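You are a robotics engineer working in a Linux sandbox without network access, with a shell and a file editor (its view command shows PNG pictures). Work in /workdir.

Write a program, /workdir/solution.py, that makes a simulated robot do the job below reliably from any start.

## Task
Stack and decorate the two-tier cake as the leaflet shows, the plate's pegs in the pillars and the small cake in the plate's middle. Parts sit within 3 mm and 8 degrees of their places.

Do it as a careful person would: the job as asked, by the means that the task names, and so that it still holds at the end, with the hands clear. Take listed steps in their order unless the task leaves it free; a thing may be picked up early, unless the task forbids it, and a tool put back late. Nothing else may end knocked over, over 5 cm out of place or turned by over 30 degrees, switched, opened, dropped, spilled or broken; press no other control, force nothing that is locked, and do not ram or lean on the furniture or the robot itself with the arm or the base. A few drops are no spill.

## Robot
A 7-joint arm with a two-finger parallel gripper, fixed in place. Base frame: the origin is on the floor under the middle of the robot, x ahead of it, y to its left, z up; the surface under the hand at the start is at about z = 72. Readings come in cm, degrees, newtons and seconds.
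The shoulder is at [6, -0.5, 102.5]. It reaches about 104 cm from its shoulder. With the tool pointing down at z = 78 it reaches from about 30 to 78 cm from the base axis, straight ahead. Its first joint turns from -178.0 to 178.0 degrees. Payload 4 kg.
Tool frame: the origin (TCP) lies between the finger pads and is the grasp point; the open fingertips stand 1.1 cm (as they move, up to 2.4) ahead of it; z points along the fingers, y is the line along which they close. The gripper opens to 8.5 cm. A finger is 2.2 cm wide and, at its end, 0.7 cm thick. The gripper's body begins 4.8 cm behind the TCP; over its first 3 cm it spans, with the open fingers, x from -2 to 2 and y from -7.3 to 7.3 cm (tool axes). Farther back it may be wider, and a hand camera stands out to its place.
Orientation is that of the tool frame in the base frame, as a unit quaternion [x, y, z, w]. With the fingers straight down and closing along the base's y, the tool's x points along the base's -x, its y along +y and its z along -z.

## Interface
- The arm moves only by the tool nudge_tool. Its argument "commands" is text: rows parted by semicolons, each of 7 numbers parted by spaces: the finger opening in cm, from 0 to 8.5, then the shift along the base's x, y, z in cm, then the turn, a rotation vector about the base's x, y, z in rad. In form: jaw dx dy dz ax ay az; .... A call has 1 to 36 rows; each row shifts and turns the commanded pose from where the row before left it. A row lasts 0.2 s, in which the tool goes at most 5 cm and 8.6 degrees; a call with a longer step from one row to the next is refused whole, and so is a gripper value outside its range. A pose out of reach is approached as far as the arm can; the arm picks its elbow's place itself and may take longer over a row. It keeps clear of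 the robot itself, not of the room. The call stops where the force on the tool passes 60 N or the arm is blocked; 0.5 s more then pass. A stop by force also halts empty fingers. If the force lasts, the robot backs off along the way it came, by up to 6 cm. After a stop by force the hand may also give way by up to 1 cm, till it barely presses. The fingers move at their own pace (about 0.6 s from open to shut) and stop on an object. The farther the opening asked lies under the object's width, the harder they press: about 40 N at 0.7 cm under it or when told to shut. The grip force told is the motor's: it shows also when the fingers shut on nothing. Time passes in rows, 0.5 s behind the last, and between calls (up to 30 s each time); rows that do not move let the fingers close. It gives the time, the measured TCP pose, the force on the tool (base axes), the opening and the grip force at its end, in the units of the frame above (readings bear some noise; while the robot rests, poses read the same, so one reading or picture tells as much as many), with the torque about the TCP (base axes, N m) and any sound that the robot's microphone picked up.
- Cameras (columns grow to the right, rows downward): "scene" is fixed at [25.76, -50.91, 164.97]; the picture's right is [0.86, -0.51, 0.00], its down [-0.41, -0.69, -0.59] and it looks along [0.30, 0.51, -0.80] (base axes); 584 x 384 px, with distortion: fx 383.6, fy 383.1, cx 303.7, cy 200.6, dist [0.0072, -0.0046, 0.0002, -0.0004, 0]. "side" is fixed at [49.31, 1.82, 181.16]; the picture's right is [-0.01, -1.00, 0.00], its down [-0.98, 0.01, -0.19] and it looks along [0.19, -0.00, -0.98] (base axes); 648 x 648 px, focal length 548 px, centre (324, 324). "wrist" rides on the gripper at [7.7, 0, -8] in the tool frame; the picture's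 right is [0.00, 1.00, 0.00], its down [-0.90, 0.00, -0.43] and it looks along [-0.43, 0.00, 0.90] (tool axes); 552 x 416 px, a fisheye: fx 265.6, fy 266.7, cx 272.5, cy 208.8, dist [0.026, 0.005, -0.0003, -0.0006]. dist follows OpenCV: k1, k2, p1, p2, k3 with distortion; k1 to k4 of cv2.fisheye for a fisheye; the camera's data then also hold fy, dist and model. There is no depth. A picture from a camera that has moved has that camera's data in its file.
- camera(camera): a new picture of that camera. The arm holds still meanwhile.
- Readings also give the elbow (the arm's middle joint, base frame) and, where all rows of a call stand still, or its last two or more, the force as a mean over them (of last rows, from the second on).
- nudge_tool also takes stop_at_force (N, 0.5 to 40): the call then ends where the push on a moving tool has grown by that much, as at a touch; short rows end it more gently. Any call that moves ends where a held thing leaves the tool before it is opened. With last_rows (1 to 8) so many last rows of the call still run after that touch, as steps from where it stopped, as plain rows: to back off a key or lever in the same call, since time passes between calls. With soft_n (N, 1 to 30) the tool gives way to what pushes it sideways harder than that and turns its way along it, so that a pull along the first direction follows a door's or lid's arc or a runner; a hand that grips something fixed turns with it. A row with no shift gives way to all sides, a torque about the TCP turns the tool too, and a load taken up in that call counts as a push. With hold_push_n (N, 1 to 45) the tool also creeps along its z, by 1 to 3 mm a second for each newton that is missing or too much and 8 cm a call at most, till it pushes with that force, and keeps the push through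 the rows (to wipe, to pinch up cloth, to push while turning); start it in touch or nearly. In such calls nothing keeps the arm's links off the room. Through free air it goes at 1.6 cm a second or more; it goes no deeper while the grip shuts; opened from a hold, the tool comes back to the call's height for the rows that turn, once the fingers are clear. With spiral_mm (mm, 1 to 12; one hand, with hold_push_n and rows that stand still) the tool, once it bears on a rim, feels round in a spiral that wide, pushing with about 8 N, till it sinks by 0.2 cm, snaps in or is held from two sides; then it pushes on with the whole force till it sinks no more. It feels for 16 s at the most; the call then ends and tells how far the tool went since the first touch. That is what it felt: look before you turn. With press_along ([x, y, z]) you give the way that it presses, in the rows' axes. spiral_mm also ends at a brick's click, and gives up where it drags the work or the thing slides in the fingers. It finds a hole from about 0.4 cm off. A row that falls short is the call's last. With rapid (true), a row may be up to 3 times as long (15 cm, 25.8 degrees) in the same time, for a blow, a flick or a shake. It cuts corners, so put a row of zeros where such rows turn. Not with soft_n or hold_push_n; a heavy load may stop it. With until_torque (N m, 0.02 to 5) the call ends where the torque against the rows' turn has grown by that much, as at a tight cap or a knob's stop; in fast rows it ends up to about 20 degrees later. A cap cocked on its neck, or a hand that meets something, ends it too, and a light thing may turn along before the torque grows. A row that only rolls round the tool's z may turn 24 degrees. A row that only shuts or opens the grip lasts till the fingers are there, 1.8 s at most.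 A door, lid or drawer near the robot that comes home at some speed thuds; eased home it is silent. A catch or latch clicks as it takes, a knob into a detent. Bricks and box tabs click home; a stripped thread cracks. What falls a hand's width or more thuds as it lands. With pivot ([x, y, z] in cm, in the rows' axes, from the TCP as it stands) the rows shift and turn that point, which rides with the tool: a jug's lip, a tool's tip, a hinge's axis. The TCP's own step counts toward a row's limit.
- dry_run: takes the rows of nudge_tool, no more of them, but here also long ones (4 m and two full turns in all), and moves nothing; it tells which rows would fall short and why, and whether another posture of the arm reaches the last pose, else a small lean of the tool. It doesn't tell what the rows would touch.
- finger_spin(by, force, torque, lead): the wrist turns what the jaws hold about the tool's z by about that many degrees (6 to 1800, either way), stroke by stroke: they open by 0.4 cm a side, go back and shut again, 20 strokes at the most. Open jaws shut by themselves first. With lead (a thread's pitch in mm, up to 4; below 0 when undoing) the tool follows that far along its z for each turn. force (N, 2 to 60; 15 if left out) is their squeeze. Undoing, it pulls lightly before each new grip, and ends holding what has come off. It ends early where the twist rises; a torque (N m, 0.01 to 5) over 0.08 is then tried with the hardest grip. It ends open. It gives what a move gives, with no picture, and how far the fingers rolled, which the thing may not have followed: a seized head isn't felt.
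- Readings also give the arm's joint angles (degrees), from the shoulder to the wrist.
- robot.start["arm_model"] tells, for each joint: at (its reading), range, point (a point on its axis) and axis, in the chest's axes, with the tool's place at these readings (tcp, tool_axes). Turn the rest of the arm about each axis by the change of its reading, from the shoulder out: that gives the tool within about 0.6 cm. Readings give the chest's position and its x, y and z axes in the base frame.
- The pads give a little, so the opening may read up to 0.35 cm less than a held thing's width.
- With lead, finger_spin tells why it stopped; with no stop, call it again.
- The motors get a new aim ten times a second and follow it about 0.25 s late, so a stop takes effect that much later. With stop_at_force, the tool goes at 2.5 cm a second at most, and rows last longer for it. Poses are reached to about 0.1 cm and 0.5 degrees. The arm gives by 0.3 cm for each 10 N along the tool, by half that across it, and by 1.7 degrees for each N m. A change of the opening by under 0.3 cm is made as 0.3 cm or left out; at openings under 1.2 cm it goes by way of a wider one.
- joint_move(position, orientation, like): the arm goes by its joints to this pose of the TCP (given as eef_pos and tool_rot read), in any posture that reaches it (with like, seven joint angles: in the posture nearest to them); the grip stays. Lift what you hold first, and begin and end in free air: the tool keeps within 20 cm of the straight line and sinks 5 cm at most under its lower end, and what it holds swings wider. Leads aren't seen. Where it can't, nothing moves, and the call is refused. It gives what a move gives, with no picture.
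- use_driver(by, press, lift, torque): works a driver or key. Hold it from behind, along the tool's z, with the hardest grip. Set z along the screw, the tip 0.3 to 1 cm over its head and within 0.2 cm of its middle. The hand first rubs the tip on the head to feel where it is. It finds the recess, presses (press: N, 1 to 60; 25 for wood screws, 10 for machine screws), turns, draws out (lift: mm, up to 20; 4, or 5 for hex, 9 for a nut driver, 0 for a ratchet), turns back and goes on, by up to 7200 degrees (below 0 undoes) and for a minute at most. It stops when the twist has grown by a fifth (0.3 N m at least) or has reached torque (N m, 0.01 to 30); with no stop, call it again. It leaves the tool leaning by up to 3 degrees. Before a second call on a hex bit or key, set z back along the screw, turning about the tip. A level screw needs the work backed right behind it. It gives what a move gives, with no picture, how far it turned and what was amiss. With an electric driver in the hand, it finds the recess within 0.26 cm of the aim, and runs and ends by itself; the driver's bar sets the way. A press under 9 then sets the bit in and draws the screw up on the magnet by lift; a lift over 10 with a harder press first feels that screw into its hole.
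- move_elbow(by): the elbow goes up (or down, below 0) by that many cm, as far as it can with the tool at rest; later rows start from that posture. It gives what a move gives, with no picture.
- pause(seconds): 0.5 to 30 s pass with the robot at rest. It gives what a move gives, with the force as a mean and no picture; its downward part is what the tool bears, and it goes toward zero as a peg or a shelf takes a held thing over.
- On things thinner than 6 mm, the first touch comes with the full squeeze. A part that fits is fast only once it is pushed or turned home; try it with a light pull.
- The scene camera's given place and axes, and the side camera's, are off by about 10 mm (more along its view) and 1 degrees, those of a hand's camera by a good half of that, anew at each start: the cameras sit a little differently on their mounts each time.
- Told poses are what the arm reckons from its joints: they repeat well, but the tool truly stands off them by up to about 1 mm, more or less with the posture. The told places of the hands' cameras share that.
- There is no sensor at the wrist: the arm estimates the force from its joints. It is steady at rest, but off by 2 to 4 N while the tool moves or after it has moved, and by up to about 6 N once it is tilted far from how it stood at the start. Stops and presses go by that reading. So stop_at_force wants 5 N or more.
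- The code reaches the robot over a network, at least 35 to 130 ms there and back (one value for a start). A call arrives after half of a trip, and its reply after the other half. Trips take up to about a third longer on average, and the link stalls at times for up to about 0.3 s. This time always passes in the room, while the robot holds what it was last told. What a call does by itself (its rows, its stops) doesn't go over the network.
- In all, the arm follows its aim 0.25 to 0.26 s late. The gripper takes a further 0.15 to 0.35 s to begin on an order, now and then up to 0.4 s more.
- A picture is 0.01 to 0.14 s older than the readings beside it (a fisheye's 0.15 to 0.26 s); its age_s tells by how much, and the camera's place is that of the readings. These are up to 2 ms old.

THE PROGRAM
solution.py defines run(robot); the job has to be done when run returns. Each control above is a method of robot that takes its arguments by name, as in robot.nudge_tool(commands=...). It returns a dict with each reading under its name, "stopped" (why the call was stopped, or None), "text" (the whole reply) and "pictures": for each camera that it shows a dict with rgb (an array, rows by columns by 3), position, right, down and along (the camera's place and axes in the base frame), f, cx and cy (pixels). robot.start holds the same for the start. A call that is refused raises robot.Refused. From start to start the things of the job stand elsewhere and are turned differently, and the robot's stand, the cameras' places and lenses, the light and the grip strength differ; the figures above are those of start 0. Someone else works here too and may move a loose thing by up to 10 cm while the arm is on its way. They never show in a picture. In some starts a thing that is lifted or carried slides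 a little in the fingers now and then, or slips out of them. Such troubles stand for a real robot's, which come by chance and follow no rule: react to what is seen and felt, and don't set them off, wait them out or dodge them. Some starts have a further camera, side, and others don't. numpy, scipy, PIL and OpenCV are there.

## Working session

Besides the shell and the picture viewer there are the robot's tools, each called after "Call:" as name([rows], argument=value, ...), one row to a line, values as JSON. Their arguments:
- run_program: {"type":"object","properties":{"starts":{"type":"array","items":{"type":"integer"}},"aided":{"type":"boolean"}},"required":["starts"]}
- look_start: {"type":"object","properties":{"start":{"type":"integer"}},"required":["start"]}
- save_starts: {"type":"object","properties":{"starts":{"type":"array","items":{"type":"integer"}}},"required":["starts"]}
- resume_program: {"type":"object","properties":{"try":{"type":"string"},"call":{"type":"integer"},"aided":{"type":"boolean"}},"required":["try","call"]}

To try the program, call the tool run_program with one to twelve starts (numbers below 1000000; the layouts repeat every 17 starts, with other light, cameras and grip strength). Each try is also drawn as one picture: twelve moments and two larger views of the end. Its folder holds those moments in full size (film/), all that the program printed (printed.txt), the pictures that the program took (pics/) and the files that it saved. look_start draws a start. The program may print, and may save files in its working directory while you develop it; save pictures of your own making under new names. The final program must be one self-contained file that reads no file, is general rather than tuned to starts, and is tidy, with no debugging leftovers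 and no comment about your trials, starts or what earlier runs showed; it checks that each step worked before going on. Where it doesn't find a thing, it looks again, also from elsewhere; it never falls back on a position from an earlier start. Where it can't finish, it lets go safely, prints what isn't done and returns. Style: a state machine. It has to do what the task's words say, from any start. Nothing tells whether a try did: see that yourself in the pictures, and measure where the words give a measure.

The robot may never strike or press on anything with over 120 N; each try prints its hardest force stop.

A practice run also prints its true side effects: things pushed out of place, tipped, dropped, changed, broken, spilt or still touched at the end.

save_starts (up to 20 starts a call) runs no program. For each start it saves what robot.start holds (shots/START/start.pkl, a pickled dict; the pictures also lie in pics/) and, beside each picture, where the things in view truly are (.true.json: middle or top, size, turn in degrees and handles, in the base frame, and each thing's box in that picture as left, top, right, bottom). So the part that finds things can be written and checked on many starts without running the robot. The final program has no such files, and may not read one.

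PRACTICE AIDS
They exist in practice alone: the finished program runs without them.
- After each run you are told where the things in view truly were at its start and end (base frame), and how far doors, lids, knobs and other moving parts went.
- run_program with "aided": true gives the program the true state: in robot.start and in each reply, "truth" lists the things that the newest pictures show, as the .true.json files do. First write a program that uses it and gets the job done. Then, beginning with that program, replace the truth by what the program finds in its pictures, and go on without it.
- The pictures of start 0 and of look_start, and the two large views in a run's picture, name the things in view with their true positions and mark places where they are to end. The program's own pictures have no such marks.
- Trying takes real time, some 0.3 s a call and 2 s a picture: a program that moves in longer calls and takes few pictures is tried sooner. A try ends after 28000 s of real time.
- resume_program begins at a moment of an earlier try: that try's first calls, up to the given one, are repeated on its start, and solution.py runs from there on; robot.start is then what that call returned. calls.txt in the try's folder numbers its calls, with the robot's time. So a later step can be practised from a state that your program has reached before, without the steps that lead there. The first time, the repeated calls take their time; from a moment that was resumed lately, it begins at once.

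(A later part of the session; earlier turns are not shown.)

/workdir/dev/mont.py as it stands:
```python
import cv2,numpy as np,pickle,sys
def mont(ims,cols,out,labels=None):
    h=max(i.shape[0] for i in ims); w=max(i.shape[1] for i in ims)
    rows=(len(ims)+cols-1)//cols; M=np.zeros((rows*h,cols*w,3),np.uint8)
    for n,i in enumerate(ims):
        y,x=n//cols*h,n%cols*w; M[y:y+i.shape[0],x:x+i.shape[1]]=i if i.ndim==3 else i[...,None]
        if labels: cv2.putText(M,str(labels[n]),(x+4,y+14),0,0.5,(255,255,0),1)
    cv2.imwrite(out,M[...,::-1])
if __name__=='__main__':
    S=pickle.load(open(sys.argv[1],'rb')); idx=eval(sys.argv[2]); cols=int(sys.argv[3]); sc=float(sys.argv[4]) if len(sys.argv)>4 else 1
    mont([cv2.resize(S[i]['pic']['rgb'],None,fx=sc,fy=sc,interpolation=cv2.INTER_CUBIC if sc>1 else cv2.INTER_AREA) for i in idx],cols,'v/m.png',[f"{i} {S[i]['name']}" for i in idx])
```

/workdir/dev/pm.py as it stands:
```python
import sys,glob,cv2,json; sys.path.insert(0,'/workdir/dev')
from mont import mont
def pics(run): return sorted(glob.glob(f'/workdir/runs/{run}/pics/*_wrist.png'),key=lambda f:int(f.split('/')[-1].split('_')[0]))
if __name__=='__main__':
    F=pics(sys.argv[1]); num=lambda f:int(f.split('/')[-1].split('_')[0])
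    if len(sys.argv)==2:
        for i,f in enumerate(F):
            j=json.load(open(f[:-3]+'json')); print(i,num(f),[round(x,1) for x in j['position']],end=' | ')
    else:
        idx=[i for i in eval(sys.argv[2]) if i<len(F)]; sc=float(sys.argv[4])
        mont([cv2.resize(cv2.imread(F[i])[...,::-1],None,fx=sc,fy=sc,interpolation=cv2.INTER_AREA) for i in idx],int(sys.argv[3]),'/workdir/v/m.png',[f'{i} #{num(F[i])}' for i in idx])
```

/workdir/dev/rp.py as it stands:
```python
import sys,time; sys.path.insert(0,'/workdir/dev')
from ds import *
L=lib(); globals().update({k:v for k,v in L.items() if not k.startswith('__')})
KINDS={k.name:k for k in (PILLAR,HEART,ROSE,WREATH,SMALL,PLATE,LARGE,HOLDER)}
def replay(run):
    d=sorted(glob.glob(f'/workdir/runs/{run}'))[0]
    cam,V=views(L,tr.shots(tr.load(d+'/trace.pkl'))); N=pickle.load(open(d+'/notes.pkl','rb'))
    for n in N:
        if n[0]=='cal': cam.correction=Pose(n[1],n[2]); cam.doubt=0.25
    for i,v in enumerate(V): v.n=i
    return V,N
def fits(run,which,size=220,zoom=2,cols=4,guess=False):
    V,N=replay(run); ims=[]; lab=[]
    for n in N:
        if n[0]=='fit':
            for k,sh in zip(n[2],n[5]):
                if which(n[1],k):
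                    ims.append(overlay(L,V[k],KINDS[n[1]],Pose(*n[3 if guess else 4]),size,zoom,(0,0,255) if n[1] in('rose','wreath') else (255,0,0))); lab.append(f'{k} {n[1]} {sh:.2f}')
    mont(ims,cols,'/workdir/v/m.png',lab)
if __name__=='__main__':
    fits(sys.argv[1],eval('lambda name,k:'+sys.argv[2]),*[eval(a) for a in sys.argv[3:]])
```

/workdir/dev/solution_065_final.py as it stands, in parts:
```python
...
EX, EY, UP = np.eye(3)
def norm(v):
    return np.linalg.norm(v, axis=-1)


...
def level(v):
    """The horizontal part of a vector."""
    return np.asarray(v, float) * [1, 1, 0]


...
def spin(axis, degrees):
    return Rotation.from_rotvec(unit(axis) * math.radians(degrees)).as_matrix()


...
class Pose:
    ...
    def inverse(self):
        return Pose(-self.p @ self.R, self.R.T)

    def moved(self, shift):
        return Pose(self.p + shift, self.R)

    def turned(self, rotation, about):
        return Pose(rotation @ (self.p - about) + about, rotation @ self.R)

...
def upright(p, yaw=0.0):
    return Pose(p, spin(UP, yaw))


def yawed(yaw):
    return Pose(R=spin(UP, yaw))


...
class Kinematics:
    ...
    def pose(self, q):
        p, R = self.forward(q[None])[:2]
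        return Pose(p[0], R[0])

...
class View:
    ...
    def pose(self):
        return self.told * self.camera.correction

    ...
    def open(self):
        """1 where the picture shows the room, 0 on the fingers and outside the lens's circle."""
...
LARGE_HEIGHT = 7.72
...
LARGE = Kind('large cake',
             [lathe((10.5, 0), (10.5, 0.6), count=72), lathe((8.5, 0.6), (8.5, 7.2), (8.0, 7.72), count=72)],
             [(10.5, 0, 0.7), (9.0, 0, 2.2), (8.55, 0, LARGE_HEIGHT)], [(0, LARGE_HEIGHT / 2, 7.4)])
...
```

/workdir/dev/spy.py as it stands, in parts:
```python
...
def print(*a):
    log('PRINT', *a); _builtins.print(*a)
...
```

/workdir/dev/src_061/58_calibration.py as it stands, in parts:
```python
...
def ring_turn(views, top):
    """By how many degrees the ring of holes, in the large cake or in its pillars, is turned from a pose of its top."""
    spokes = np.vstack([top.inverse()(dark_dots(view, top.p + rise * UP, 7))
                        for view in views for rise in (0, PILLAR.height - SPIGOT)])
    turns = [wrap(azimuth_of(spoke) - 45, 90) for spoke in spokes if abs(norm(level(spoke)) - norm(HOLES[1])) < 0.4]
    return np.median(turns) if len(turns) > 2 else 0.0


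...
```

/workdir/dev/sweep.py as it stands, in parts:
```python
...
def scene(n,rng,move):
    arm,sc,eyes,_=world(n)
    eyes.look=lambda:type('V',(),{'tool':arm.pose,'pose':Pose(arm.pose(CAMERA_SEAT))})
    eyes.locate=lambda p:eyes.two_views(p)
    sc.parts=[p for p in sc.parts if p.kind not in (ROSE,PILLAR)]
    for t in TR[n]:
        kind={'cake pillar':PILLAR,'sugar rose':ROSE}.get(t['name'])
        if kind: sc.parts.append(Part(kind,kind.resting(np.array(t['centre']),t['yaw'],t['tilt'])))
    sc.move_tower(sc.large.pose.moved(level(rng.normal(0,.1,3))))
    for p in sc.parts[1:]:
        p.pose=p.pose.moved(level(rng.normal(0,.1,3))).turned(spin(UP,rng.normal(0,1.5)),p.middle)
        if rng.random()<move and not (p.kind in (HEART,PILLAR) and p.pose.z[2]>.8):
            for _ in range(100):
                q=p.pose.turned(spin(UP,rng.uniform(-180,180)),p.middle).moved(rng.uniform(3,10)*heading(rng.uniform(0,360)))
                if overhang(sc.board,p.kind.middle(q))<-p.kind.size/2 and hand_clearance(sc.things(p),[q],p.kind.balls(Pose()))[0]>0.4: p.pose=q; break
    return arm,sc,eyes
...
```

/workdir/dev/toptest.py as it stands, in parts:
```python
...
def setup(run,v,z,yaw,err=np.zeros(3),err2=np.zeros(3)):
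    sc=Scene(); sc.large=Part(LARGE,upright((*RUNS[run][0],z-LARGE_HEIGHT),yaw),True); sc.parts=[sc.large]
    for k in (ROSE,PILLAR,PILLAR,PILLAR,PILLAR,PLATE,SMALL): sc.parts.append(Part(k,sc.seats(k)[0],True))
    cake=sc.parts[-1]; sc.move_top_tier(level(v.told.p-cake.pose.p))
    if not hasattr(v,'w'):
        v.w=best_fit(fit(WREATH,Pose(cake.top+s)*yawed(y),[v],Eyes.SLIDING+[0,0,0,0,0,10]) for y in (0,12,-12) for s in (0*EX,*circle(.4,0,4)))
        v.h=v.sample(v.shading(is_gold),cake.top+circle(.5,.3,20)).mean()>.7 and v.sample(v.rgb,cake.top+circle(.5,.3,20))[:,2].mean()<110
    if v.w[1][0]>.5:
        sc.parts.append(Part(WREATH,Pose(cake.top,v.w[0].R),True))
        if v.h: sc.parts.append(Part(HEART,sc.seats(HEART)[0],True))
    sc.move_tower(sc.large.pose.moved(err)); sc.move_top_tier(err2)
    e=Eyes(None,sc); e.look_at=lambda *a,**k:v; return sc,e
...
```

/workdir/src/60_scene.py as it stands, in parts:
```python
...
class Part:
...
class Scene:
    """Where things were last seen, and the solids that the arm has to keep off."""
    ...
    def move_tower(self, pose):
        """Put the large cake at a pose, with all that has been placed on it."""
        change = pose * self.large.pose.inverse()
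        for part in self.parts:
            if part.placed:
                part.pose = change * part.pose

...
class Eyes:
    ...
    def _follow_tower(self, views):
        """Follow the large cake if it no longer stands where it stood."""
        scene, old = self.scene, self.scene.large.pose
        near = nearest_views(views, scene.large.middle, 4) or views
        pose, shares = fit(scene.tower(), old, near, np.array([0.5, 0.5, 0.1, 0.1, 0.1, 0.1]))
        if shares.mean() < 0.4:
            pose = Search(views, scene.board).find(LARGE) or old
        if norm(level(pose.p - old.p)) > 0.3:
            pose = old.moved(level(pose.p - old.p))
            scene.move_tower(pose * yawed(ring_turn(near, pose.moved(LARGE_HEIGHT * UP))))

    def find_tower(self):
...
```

View /workdir/v/a.png

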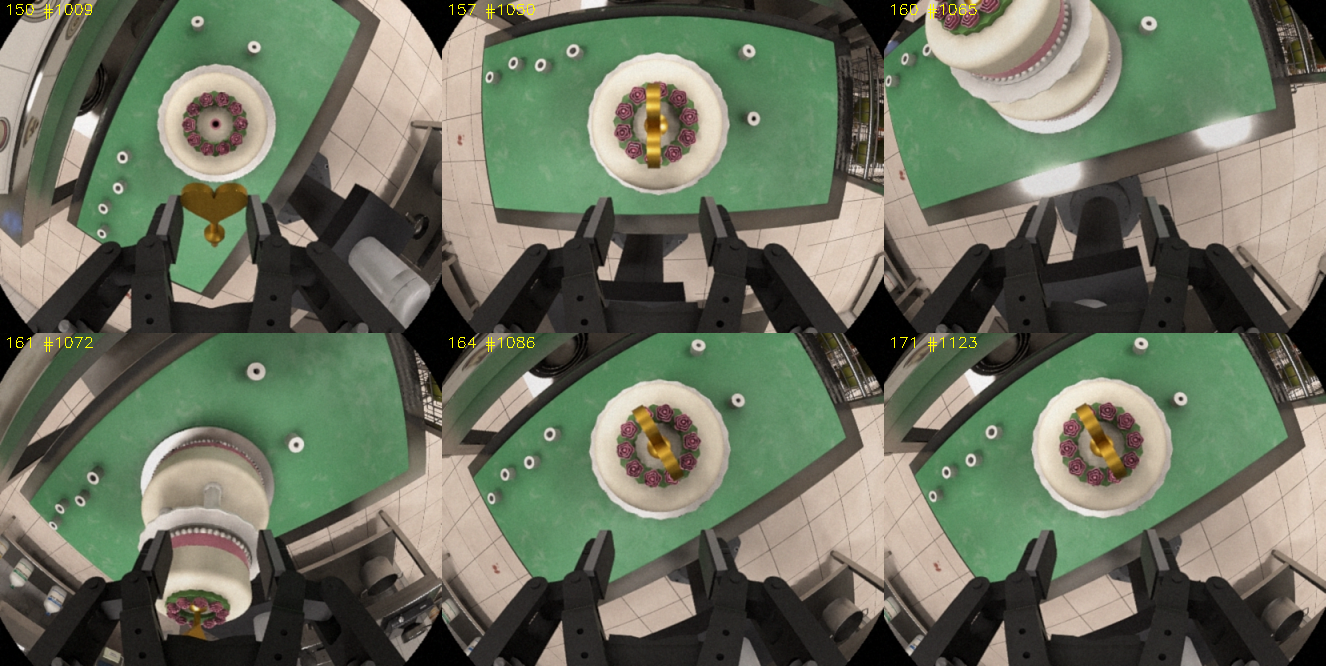

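View /workdir/v/b.png

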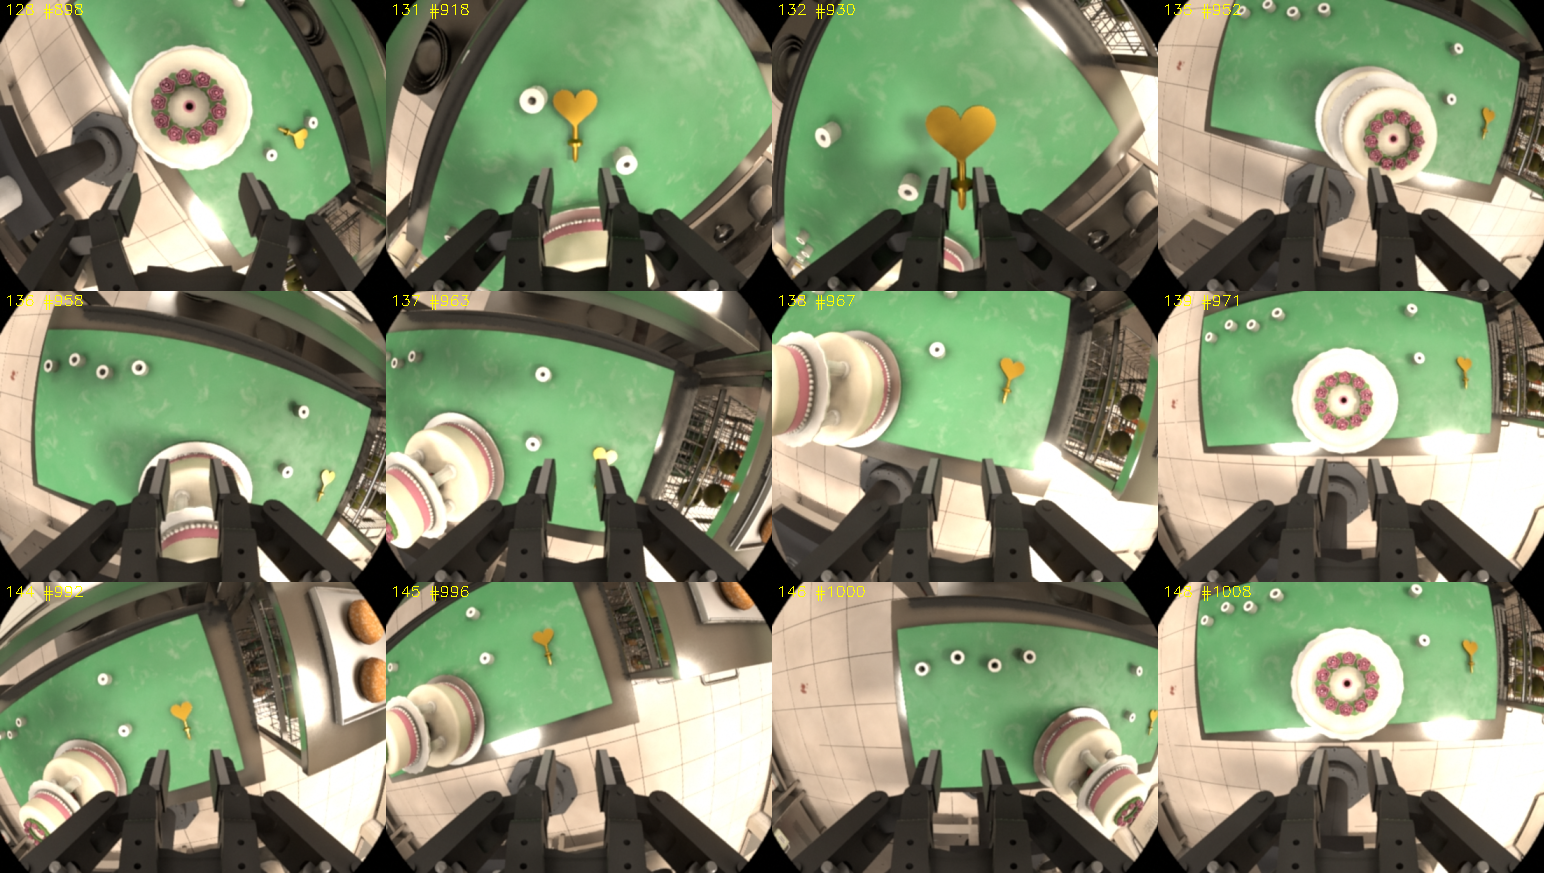

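```bash
cd /workdir && cat src/55_search.py
```

```text
# ---------------------------------------------------------------------- finding parts

class Search:
    """Finds parts on the table in a few views; what has been found is blanked out of them."""
    STEP = 0.15

    def __init__(self, views, board):
        self.views, self.board = views, board
        self.unexplained = [view.open.copy() for view in views]
        self.taken = []

    def blank(self, kind, pose):
        self.taken += kind.solids(pose)
        for view, mask in zip(self.views, self.unexplained):
            mask *= 1 - silhouette(view, kind, pose)

    def evidence(self, colour, points):
        """From 1 where every view shows the colour at a point to -1 where none does; 0 where none sees it."""
        shown, weights = [], []
        for view, mask in zip(self.views, self.unexplained):
            pixels = view.project(points)
            shown.append(sample(view.shading(colour), pixels))
            if colour in (is_pale, is_gold):        # the steel table beside the board looks like these
                sights = points - view.pose.p
                behind = points + sights * (BOARD_TOP - points[..., 2:]) / sights[..., 2:]
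                shown[-1] = np.minimum(shown[-1], 1 - 0.4 * ramp(overhang(self.board, behind), 0, 1))
            weights.append((sample(mask, pixels) > 0.99) * norm(points - view.pose.p) ** -4)
        shown, weights = np.array(shown), np.array(weights)
        mean = (shown * weights).sum(0) / (weights.sum(0) + 1e-15)
        least = np.where(weights > 0.15 * weights.max(0), shown, 1).min(0)
        return np.where(weights.any(0), mean + least - 1, 0).astype(np.float32)

    def _stencil(self, kind, pose, height):
        """Weights that favour the part's colour inside its plan at a height and another colour around it."""
        pieces = [piece for piece in map(pose, kind.pieces) if piece[:, 2].max() > height - 0.5]
        half = int((np.abs(np.vstack(pieces)[:, :2]).max() + 1.2) / self.STEP)
        plan = np.zeros((2 * half + 1,) * 2, np.uint8)
        for piece in pieces:
            corners = 16 * (piece[:, 1::-1] / self.STEP + half)
            cv2.fillConvexPoly(plan, cv2.convexHull(corners.astype(np.int32)), 1, shift=4)
        away = cv2.distanceTransform(1 - plan, cv2.DIST_L2, 3) * self.STEP
        around = (away > 0.15) & (away < 0.9)
        return (plan / plan.sum() - 0.6 * around / around.sum()).astype(np.float32)

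    def _on_table(self, kind, tilt, middle, widest):
        """Likely poses of such a part resting so on the board or the table, from the best match down."""
        points = grid(self.board.moved(widest * UP), *(BOARD_HALF + 10), self.STEP)
        evidence = self.evidence(kind.colour, points)
        if kind.size < 9:
            wide = cv2.morphologyEx(evidence, cv2.MORPH_OPEN, np.ones((int(5 / self.STEP),) * 2, np.uint8))
            evidence -= np.maximum(wide, 0)
        allowed = overhang(self.board, points) < 6
        found = []
        yaws = np.arange(0, 360, 10) if tilt % 180 else np.linspace(0, kind.period, 4 if kind.period else 1, False)
        for yaw in yaws:
            stencil = self._stencil(kind, kind.resting(middle * UP, yaw, tilt), widest)
            score = np.where(allowed, cv2.filter2D(evidence, -1, stencil, borderType=cv2.BORDER_CONSTANT), -2)
            for _ in range(2):
                best = np.unravel_index(score.argmax(), score.shape)
                place = points[best] + (middle - widest) * UP
                found.append((score[best], kind.resting(place, azimuth_of(self.board.x) + yaw, tilt)))
                cv2.circle(score, (int(best[1]), int(best[0])), int(3 / self.STEP), -2, -1)
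        found.sort(key=lambda guess: -guess[0])
        poses = []
        for score, pose in found:
            if score > max(0.35, found[0][0] - 0.45) and len(poses) < 12 and not any(
                    norm(pose.p - other.p) < 2.5 and norm(pose.turn_to(other)) < 0.2 for other in poses):
                poses.append(pose)
        return poses + [other for pose in poses for other in self._off_board(kind, pose)]

    def _off_board(self, kind, pose):
        """How a part at the board's edge may stand instead: on the table, or tipped over the edge."""
        middle = kind.middle(pose)
        if overhang(self.board, middle) < -1.2:
            return []
        outward = max((sign * axis for axis in (self.board.x, self.board.y) for sign in (1, -1)),
                      key=lambda way: overhang(self.board, middle + way))
        eye = min((view.pose.p for view in self.views), key=lambda eye: norm(eye - middle))
        sight = (middle - eye) / abs(middle[2] - eye[2])
        return [pose.moved(sight * (BOARD_TOP - TABLE_TOP)), pose.turned(spin(np.cross(UP, outward), 10), middle)]

    def _in_holders(self, kind):
        """Poses of such a part in those holders over which its colour shows."""
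        poses = []
        for holder in kind.holders:
            pose = self.board * Pose(HOLDER_PLACES[holder] + 0.2 * UP)
            probes = pose(circle(0.85, 7.9, 12) if kind is PILLAR else circle(0.1, 6.0, 4))
            shown = [view.sample(view.shading(kind.colour), probes).mean()
                     for view in nearest_views(self.views, probes[0], 3)]
            if shown and np.mean(shown) > 0.5:
                poses += [pose * yawed(yaw) for yaw in range(0, int(kind.period) or 1, 20)]
        return poses

    def find(self, kind):
        """The pose of the most convincing part of this kind that is left, or None."""
        best, best_merit = None, 0.62
        for guess in self._in_holders(kind) + [pose for rest in kind.rests for pose in self._on_table(kind, *rest)]:
            views = nearest_views(self.views, kind.middle(guess), 3)
            if views:
                pose, shares = settle(kind, guess, views)
                rise = abs(kind.middle(pose)[2] - kind.middle(guess)[2])
                merit = (shares.max() + shares.mean()) / 2 - 0.1 * max(rise - 0.3, 0)
                if merit > best_merit and all(solid(kind.middle(pose)) > 0.3 for solid in self.taken):
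                    best, best_merit = pose, merit
        if best:
            self.blank(kind, best)
        return best


def nearest_views(views, point, count):
    """The nearest of the views that show a point from above."""
    views = [view for view in views if view.shows(point) and angle_between(view.pose.p - point, UP) < 58]
    return sorted(views, key=lambda view: norm(view.pose.p - point))[:count]


def settle(kind, guess, views):
    """Fit a part that rests on something."""
    lying = guess.z[2] < 0.8
    roll = 0.001 if not kind.period else 5 if lying and kind is HEART else 20
    return fit(kind, guess, views, np.array([0.5, 0.5, 0.5, 3, 12 if lying else 3, roll]), guess.R)


def laid_flat(kind, pose, views):
    """The pose refitted as the part rests on the flat board, where the views agree to that."""
    middle, tilt = kind.middle(pose), angle_between(pose.z, UP)
    for rest, height, _ in kind.rests:
        if abs(tilt - rest) < 6 and abs(middle[2] - BOARD_TOP - height) < 0.45:
            R = spin(np.cross(UP, pose.z), rest - tilt) @ pose.R
            if kind is HEART and not is_on_edge(pose):
                R = axes(R[:, 2], np.cross(UP, pose.z) * (np.cross(UP, pose.z) @ pose.x))
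            flat = Pose(level(middle) + (BOARD_TOP + height) * UP - R[:, 2] * kind.height / 2, R)
            flat, shares = fit(kind, flat, views, np.array([0.3, 0.3, 0.001, 0.001, 0.001, 5]), reaches=(4, 2.5))
            if shares.mean() > fit(kind, pose, views, np.full(6, 0.001), reaches=(2.5,))[1].mean() - 0.2:
                return flat
    return pose


def overhang(board, points):
    """How far points lie outside the board's edge; below 0 on the board."""
    return (np.abs(board.inverse()(points)[..., :2]) - BOARD_HALF).max(-1)


def find_board(view):
    """The board's rough pose in an overview, or None."""
    best, merit, size = None, 0.15, tuple(int(4 * half + 1) for half in BOARD_HALF[::-1])
    for yaw in range(-12, 13, 2):
        points = grid(upright((57, -5, BOARD_TOP), yaw), 40, 60, 0.5)
        evidence = (view.shows(points) * (view.sample(view.shading(is_green), points) - 0.3)).astype(np.float32)
        score = cv2.blur(evidence, size, borderType=cv2.BORDER_CONSTANT)
        if score.max() > merit:
            best, merit = upright(points[np.unravel_index(score.argmax(), score.shape)], yaw), score.max()
    return best


def fit_board(board, views):
    """Refine the board's pose on its edges."""
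    points, outward = [], []
    for axis, sign in itertools.product((0, 1), (-1, 1)):
        for along in np.arange(2 - BOARD_HALF[1 - axis], BOARD_HALF[1 - axis] - 1, 1.0):
            outward.append(sign * np.eye(3)[axis])
            points.append(outward[-1] * BOARD_HALF[axis] + along * np.eye(3)[1 - axis])
    points, outward = np.array(points), np.array(outward)
    slopes = np.column_stack([outward[:, :2], np.cross(points, outward)[:, 2]])
    for reach in (2.5, 1.0, 0.5):
        offsets = np.arange(-reach, reach + 0.01, 0.05)
        rows, misses = [], []
        for view in views:
            lines = board(points[:, None] + offsets[:, None] * outward[:, None])
            green = view.sample(view.shading(is_green), lines)
            inside = ((board(points) - view.pose.p) * (outward @ board.R.T)).sum(1) > 0
            good = inside & view.shows(lines).all(1) & (green[:, :3].min(1) > 0.8) & (green[:, -3:].max(1) < 0.2)
            rows.append(slopes[good])
            misses.append(green[good].sum(1) * 0.05 - reach)
        rows, misses = np.vstack(rows), np.concatenate(misses)
        if len(rows) > 20:
            x, y, turn = least_squares(lambda c: np.append(rows @ c - misses, 0.1 * c), np.zeros(3),
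                                       loss='cauchy', f_scale=0.15 * reach).x
            board = board * upright((x, y, 0), math.degrees(turn))
    return board


def steel_edge(view, middle, outward, nearest):
    """How far from a point a steel top at its height begins, by the green that its rim mirrors; else nearest."""
    distances = nearest + np.arange(0, 7, 0.1)
    points = middle + distances[:, None, None] * outward + np.arange(-10, 15, 0.5)[:, None] * np.cross(UP, outward)
    green = (view.sample(view.shading(is_green), points) * view.shows(points)).mean(1)
    return distances[green > 0.12].max(initial=nearest)
```

```bash
cd /workdir && cat > /tmp/blow.py <<'E'
import sys; sys.path.insert(0,'/workdir/dev')
from rp import *
sc=Scene(); sc.large=Part(LARGE,upright((58,-8,73),87.3),True); sc.parts=[sc.large]
for k in range(1,38):
    sc.move_tower(sc.large.pose.moved(0.01*EX))
    if k>24 and k%2: print(k,'%.1e'%np.abs(sc.large.pose.R@sc.large.pose.R.T-np.eye(3)).max(),end=' | ')
E
python3 /tmp/blow.py; echo; grep -n "move_tower\|inverse()" src/*.py | cut -c1-150; python3 dev/pm.py 067_start145 | tr '|' '\n' | awk '$1>=40 && $1<95' | tr '\n' '|' | sed 's/, /,/g'
```

```text
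25 3.1e-18 | 27 3.1e-18 | 29 3.1e-18 | 31 3.1e-18 | 33 3.1e-18 | 35 3.1e-18 | 37 3.1e-18 | 
src/10_geometry.py:122:    local = pose.inverse()
src/10_geometry.py:131:    local = pose.inverse()
src/55_search.py:142:    return (np.abs(board.inverse()(points)[..., :2]) - BOARD_HALF).max(-1)
src/58_calibration.py:51:    spokes = np.vstack([top.inverse()(dark_dots(view, top.p + rise * UP, 7))
src/60_scene.py:49:    def move_tower(self, pose):
src/60_scene.py:51:        change = pose * self.large.pose.inverse()
src/60_scene.py:58:        local = self.large.pose.inverse()
src/60_scene.py:230:            scene.move_tower(pose * yawed(ring_turn(near, pose.moved(LARGE_HEIGHT * UP))))
src/60_scene.py:307:            scene.move_tower(scene.large.pose.moved(shift))
src/60_scene.py:337:            scene.move_tower(scene.large.pose.moved(np.median(offsets, axis=0)))
src/70_pincher.py:18:        x, _, z = pose.inverse()(self.height * UP)
src/70_pincher.py:74:        tools = [seat * hold.inverse() for seat in seats]
src/70_pincher.py:91:                hold = (yawed(turns[0]) * pose).inverse()
src/70_pincher.py:116:            bite = pick.grip.bite(part.pose.inverse() * tool)
src/70_pincher.py:159:        self._holding(part, arm.pose.inverse() * part.pose)
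src/70_pincher.py:192:                hold = view.tool.inverse() * pose
src/70_pincher.py:201:            best = view.tool.inverse() * tip_matched(view, pose)
src/70_pincher.py:214:        aside, ahead, along = held.inverse()(pose.p)
src/70_pincher.py:255:        tool = seat * self.hold.inverse()
src/70_pincher.py:286:            return arm.lower(goal * self.hold.inverse(), self.hold.p, heights)
src/70_pincher.py:304:            rests = sorted(rests, key=lambda rest: (rest * self.hold.inverse()).z[2])[:2]
src/74_plate.py:39:        return lifted.inverse() * upright(middle - (PEG + self.THICKNESS / 2) * UP, yaw)
src/74_plate.py:50:        tools = [seat * hold.inverse() for seat in self.scene.seats(PLATE)]
src/74_plate.py:155:        self._holding(scene.held, view.tool.inverse() * pose)
src/74_plate.py:167:        if not discs or abs((arm.pose.inverse() * discs[0])(UP)[0] - self.hold(UP)[0]) > 0.22:
src/74_plate.py:170:        tool = seat * self.hold.inverse()
src/78_fork.py:126:        self._holding(part, arm.pose.inverse() * part.pose)
src/78_fork.py:141:        self._holding(part, arm.pose.inverse() * part.pose)
src/78_fork.py:156:        self._holding(part, self.arm.pose.inverse() * part.pose)
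 40 251 [62.7,-2.5,106.0] | 41 256 [57.5,-14.7,103.0] | 42 260 [70.6,25.3,94.6] | 43 266 [60.1,29.1,92.9] | 44 271 [54.9,24.4,88.9] | 45 284 [55.0,21.3,90.3] | 46 290 [54.7,-13.0,96.9] | 47 300 [56.0,-11.6,92.9] | 48 312 [64.5,-3.7,100.0] | 49 316 [65.8,-14.5,97.5] | 50 322 [66.5,14.6,91.6] | 51 327 [62.1,22.0,91.5] | 52 332 [70.3,28.4,88.8] | 53 345 [66.7,27.8,92.1] | 54 352 [53.9,8.1,96.8] | 55 362 [55.2,6.6,92.9] | 56 374 [64.5,-1.3,100.0] | 57 378 [55.9,-7.7,97.5] | 58 384 [71.7,11.7,91.5] | 59 388 [67.3,19.1,91.6] | 60 393 [59.8,9.7,90.5] | 61 406 [33.9,15.3,89.3] | 62 414 [48.5,4.0,98.0] | 63 421 [57.4,-2.5,106.8] | 64 429 [48.5,4.0,97.9] | 65 437 [45.6,-5.6,96.3] | 66 443 [48.9,3.5,98.3] | 67 452 [49.9,1.8,94.4] | 68 464 [57.9,-8.1,100.0] | 69 468 [49.2,-14.5,97.5] | 70 472 [54.8,-7.1,106.1] | 71 477 [52.4,6.4,104.2] | 72 482 [65.0,22.6,103.0] | 73 486 [50.0,22.5,103.0] | 74 490 [50.0,-2.6,103.0] | 75 494 [65.0,-2.5,103.1] | 76 498 [65.1,-27.5,103.0] | 77 502 [50.2,-27.5,102.9] | 78 507 [67.5,27.4,103.1] | 79 511 [52.5,27.5,103.0] | 80 515 [52.5,2.5,103.0] | 81 519 [67.4,2.5,103.1] | 82 523 [67.5,-22.5,103.1] | 83 527 [52.7,-22.6,103.0] | 84 531 [62.1,0.1,106.1] | 85 536 [63.7,-13.2,102.9] | 86 541 [62.5,17.5,103.0] | 87 545 [47.5,17.4,103.0] | 88 549 [47.5,-7.5,103.0] | 89 553 [62.4,-7.5,103.0] | 90 557 [62.6,-32.5,103.0] | 91 561 [47.6,-32.6,103.0] | 92 565 [65.0,22.5,103.0] | 93 570 [50.0,22.5,103.1] | 94 574 [50.1,-2.5,103.0] |
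```

```bash
cd /workdir && cat > /tmp/blow.py <<'E'
import sys; sys.path.insert(0,'/workdir/dev')
from rp import *
out=[]
for yaw in np.random.default_rng(0).uniform(-45,45,40):
    sc=Scene(); sc.large=Part(LARGE,upright((58,-8,73),yaw)*yawed(0.37),True); sc.parts=[sc.large]
    for k in range(1,60):
        sc.move_tower(sc.large.pose.moved(0.01*EX))
        if np.abs(sc.large.pose.R@sc.large.pose.R.T-np.eye(3)).max()>0.02: break
    out.append(k if k<59 else '-')
print('calls till the tower model is 2% out of shape:',*out)
E
python3 /tmp/blow.py; python3 dev/pm.py 067_start145 "[58,60,61,62,63,64,65,66,67,68,69,70,71,73,74,80]" 4 0.72
```

```text
calls till the tower model is 2% out of shape: 29 29 29 29 - 29 29 29 28 29 29 29 29 29 30 29 30 29 29 29 29 29 29 30 28 28 29 29 29 29 29 30 29 28 29 30 30 29 29 30
```

View /workdir/v/m.png

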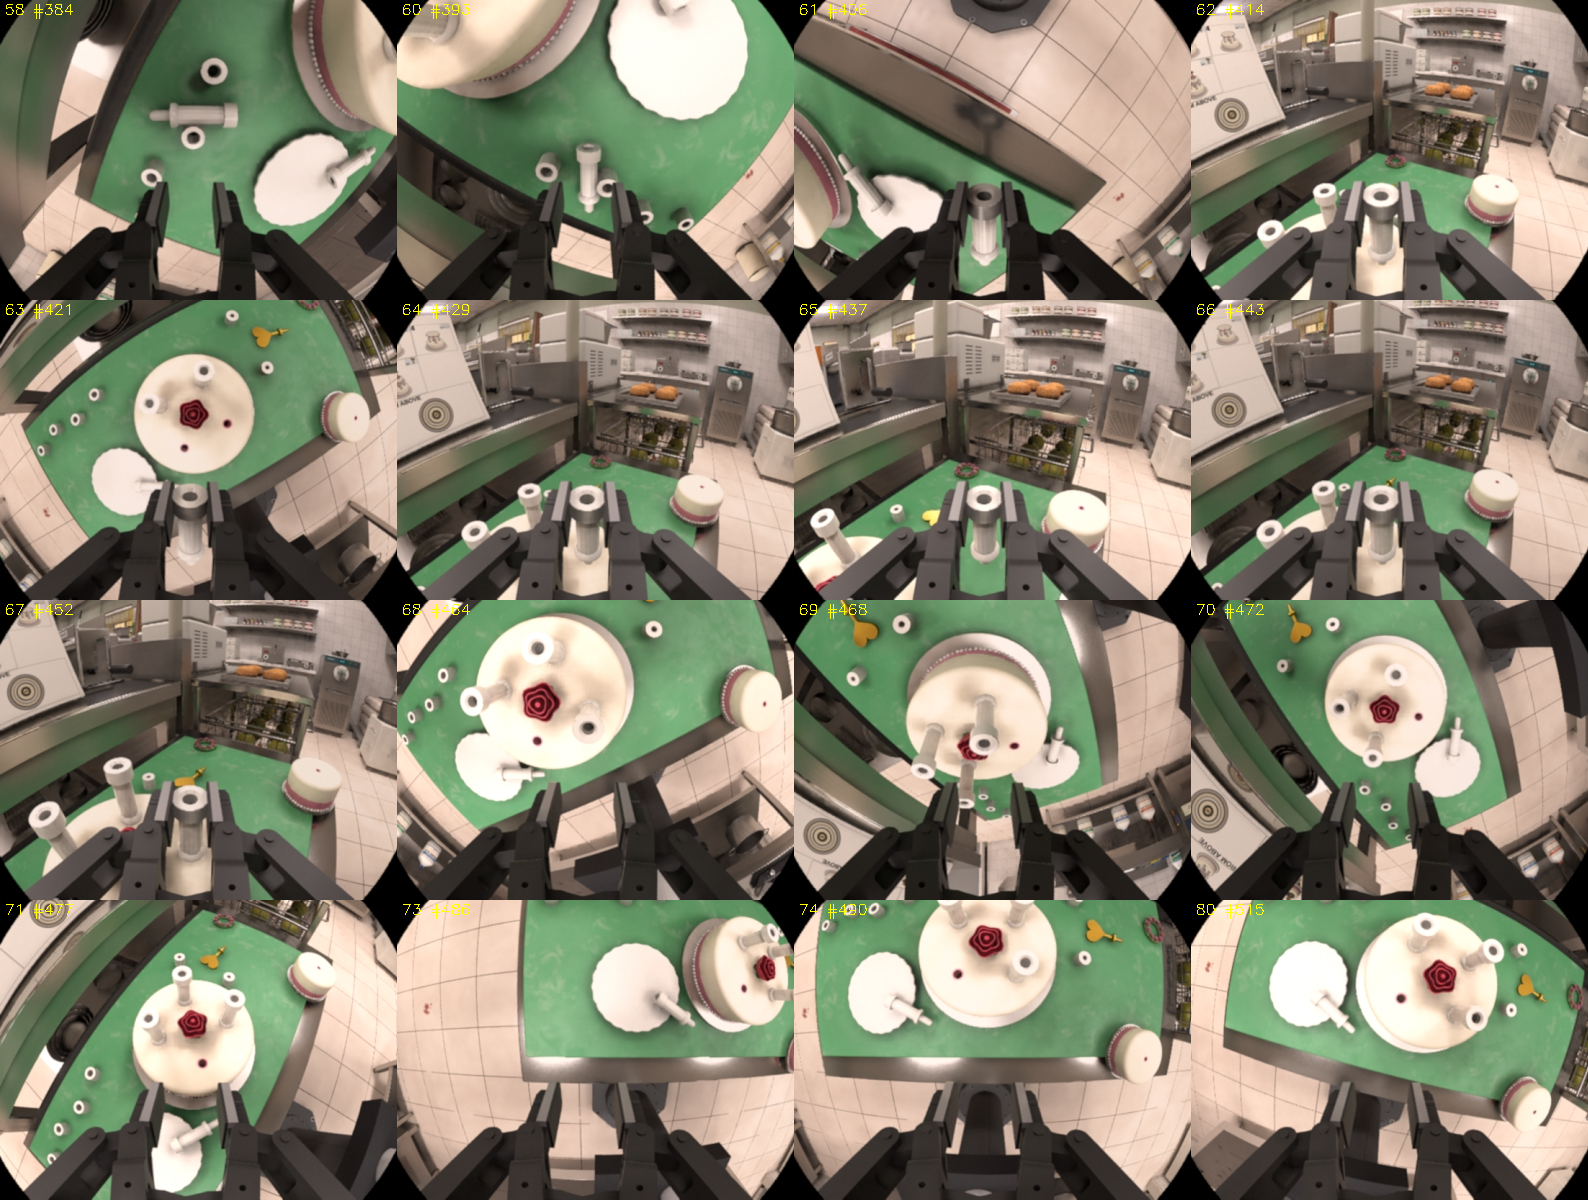

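```bash
cd /workdir && python3 - <<'E'
p='src/60_scene.py'; s=open(p).read()
def sub(a,b):
    global s
    assert s.count(a)==1,a; s=s.replace(a,b)
sub('''    def move_tower(self, pose):
        """Put the large cake at a pose, with all that has been placed on it."""
        change = pose * self.large.pose.inverse()
        for part in self.parts:
            if part.placed:
                part.pose = change * part.pose
''','''    def move_tower(self, shift, turn=0.0):
        """Shift and turn the large cake with all that has been placed on it."""
        axis = self.large.pose.p
        for part in self.parts:
            if part.placed:
                part.pose = part.pose.turned(spin(UP, turn), axis).moved(shift)
''')
sub('''        if norm(level(pose.p - old.p)) > 0.3:
            pose = old.moved(level(pose.p - old.p))
            scene.move_tower(pose * yawed(ring_turn(near, pose.moved(LARGE_HEIGHT * UP))))
''','''        shift = level(pose.p - old.p)
        if norm(shift) > 0.3:
            scene.move_tower(shift, ring_turn(near, old.moved(shift + LARGE_HEIGHT * UP)))
''')
sub("scene.move_tower(scene.large.pose.moved(shift))","scene.move_tower(shift)")
sub("scene.move_tower(scene.large.pose.moved(np.median(offsets, axis=0)))","scene.move_tower(np.median(offsets, axis=0))")
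open(p,'w').write(s)
E
sed -i 's/sc.move_tower(sc.large.pose.moved(err))/sc.move_tower(err)/' dev/toptest.py; sed -i 's/sc.move_tower(sc.large.pose.moved(level(rng.normal(0,.1,3))))/sc.move_tower(level(rng.normal(0,.1,3)))/' dev/sweep.py; sed -i 's/sc.move_tower(sc.large.pose.moved(0.01\*EX))/sc.move_tower(0.01*EX,0.3)/' /tmp/blow.py; python3 /tmp/blow.py; sed -n 45,60p src/58_calibration.py; python3 dev/pm.py 067_start145 "[3,22,23,24,25,26,27,28,29,30,31,32,33,34,35,36,37,38,39,40]" 5 0.6; python3 dev/pm.py 067_start145 | tr '|' '\n' | awk '$1>=20 && $1<41' | tr '\n' '|' | sed 's/, /,/g'
```

```text
calls till the tower model is 2% out of shape: - - - - - - - - - - - - - - - - - - - - - - - - - - - - - - - - - - - - - - - -
    camera.doubt = 0.25
    return placed(fine.x)


def ring_turn(views, top):
    """By how many degrees the ring of holes, in the large cake or in its pillars, is turned from a pose of its top."""
    spokes = np.vstack([top.inverse()(dark_dots(view, top.p + rise * UP, 7))
                        for view in views for rise in (0, PILLAR.height - SPIGOT)])
    turns = [wrap(azimuth_of(spoke) - 45, 90) for spoke in spokes if abs(norm(level(spoke)) - norm(HOLES[1])) < 0.4]
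    return np.median(turns) if len(turns) > 2 else 0.0


def dot_offsets(view, points, within, marks=dark_dots):
    """For level points, how far off each the mark next to it is seen; NaN where none shows in full."""
    middle = points.mean(0)
    dots = marks(view, middle, np.abs(points - middle).max() + within + 2)
 20 125 [60.7,-4.5,96.5] | 21 130 [53.0,-10.2,94.1] | 22 137 [62.5,27.6,91.4] | 23 144 [55.4,35.9,89.9] | 24 152 [57.6,42.5,88.8] | 25 165 [51.2,43.7,87.8] | 26 173 [53.2,-13.6,96.3] | 27 184 [50.6,-12.4,92.3] | 28 199 [67.5,27.4,103.0] | 29 204 [52.5,27.4,103.0] | 30 208 [52.5,2.5,103.0] | 31 212 [67.5,2.5,103.0] | 32 216 [67.5,-22.4,103.0] | 33 221 [52.6,-22.5,103.0] | 34 226 [62.5,17.5,103.0] | 35 230 [47.5,17.6,103.0] | 36 234 [47.5,-7.5,103.0] | 37 238 [62.6,-7.5,103.0] | 38 243 [62.6,-32.4,103.0] | 39 247 [47.7,-32.6,103.0] | 40 251 [62.7,-2.5,106.0] |
```

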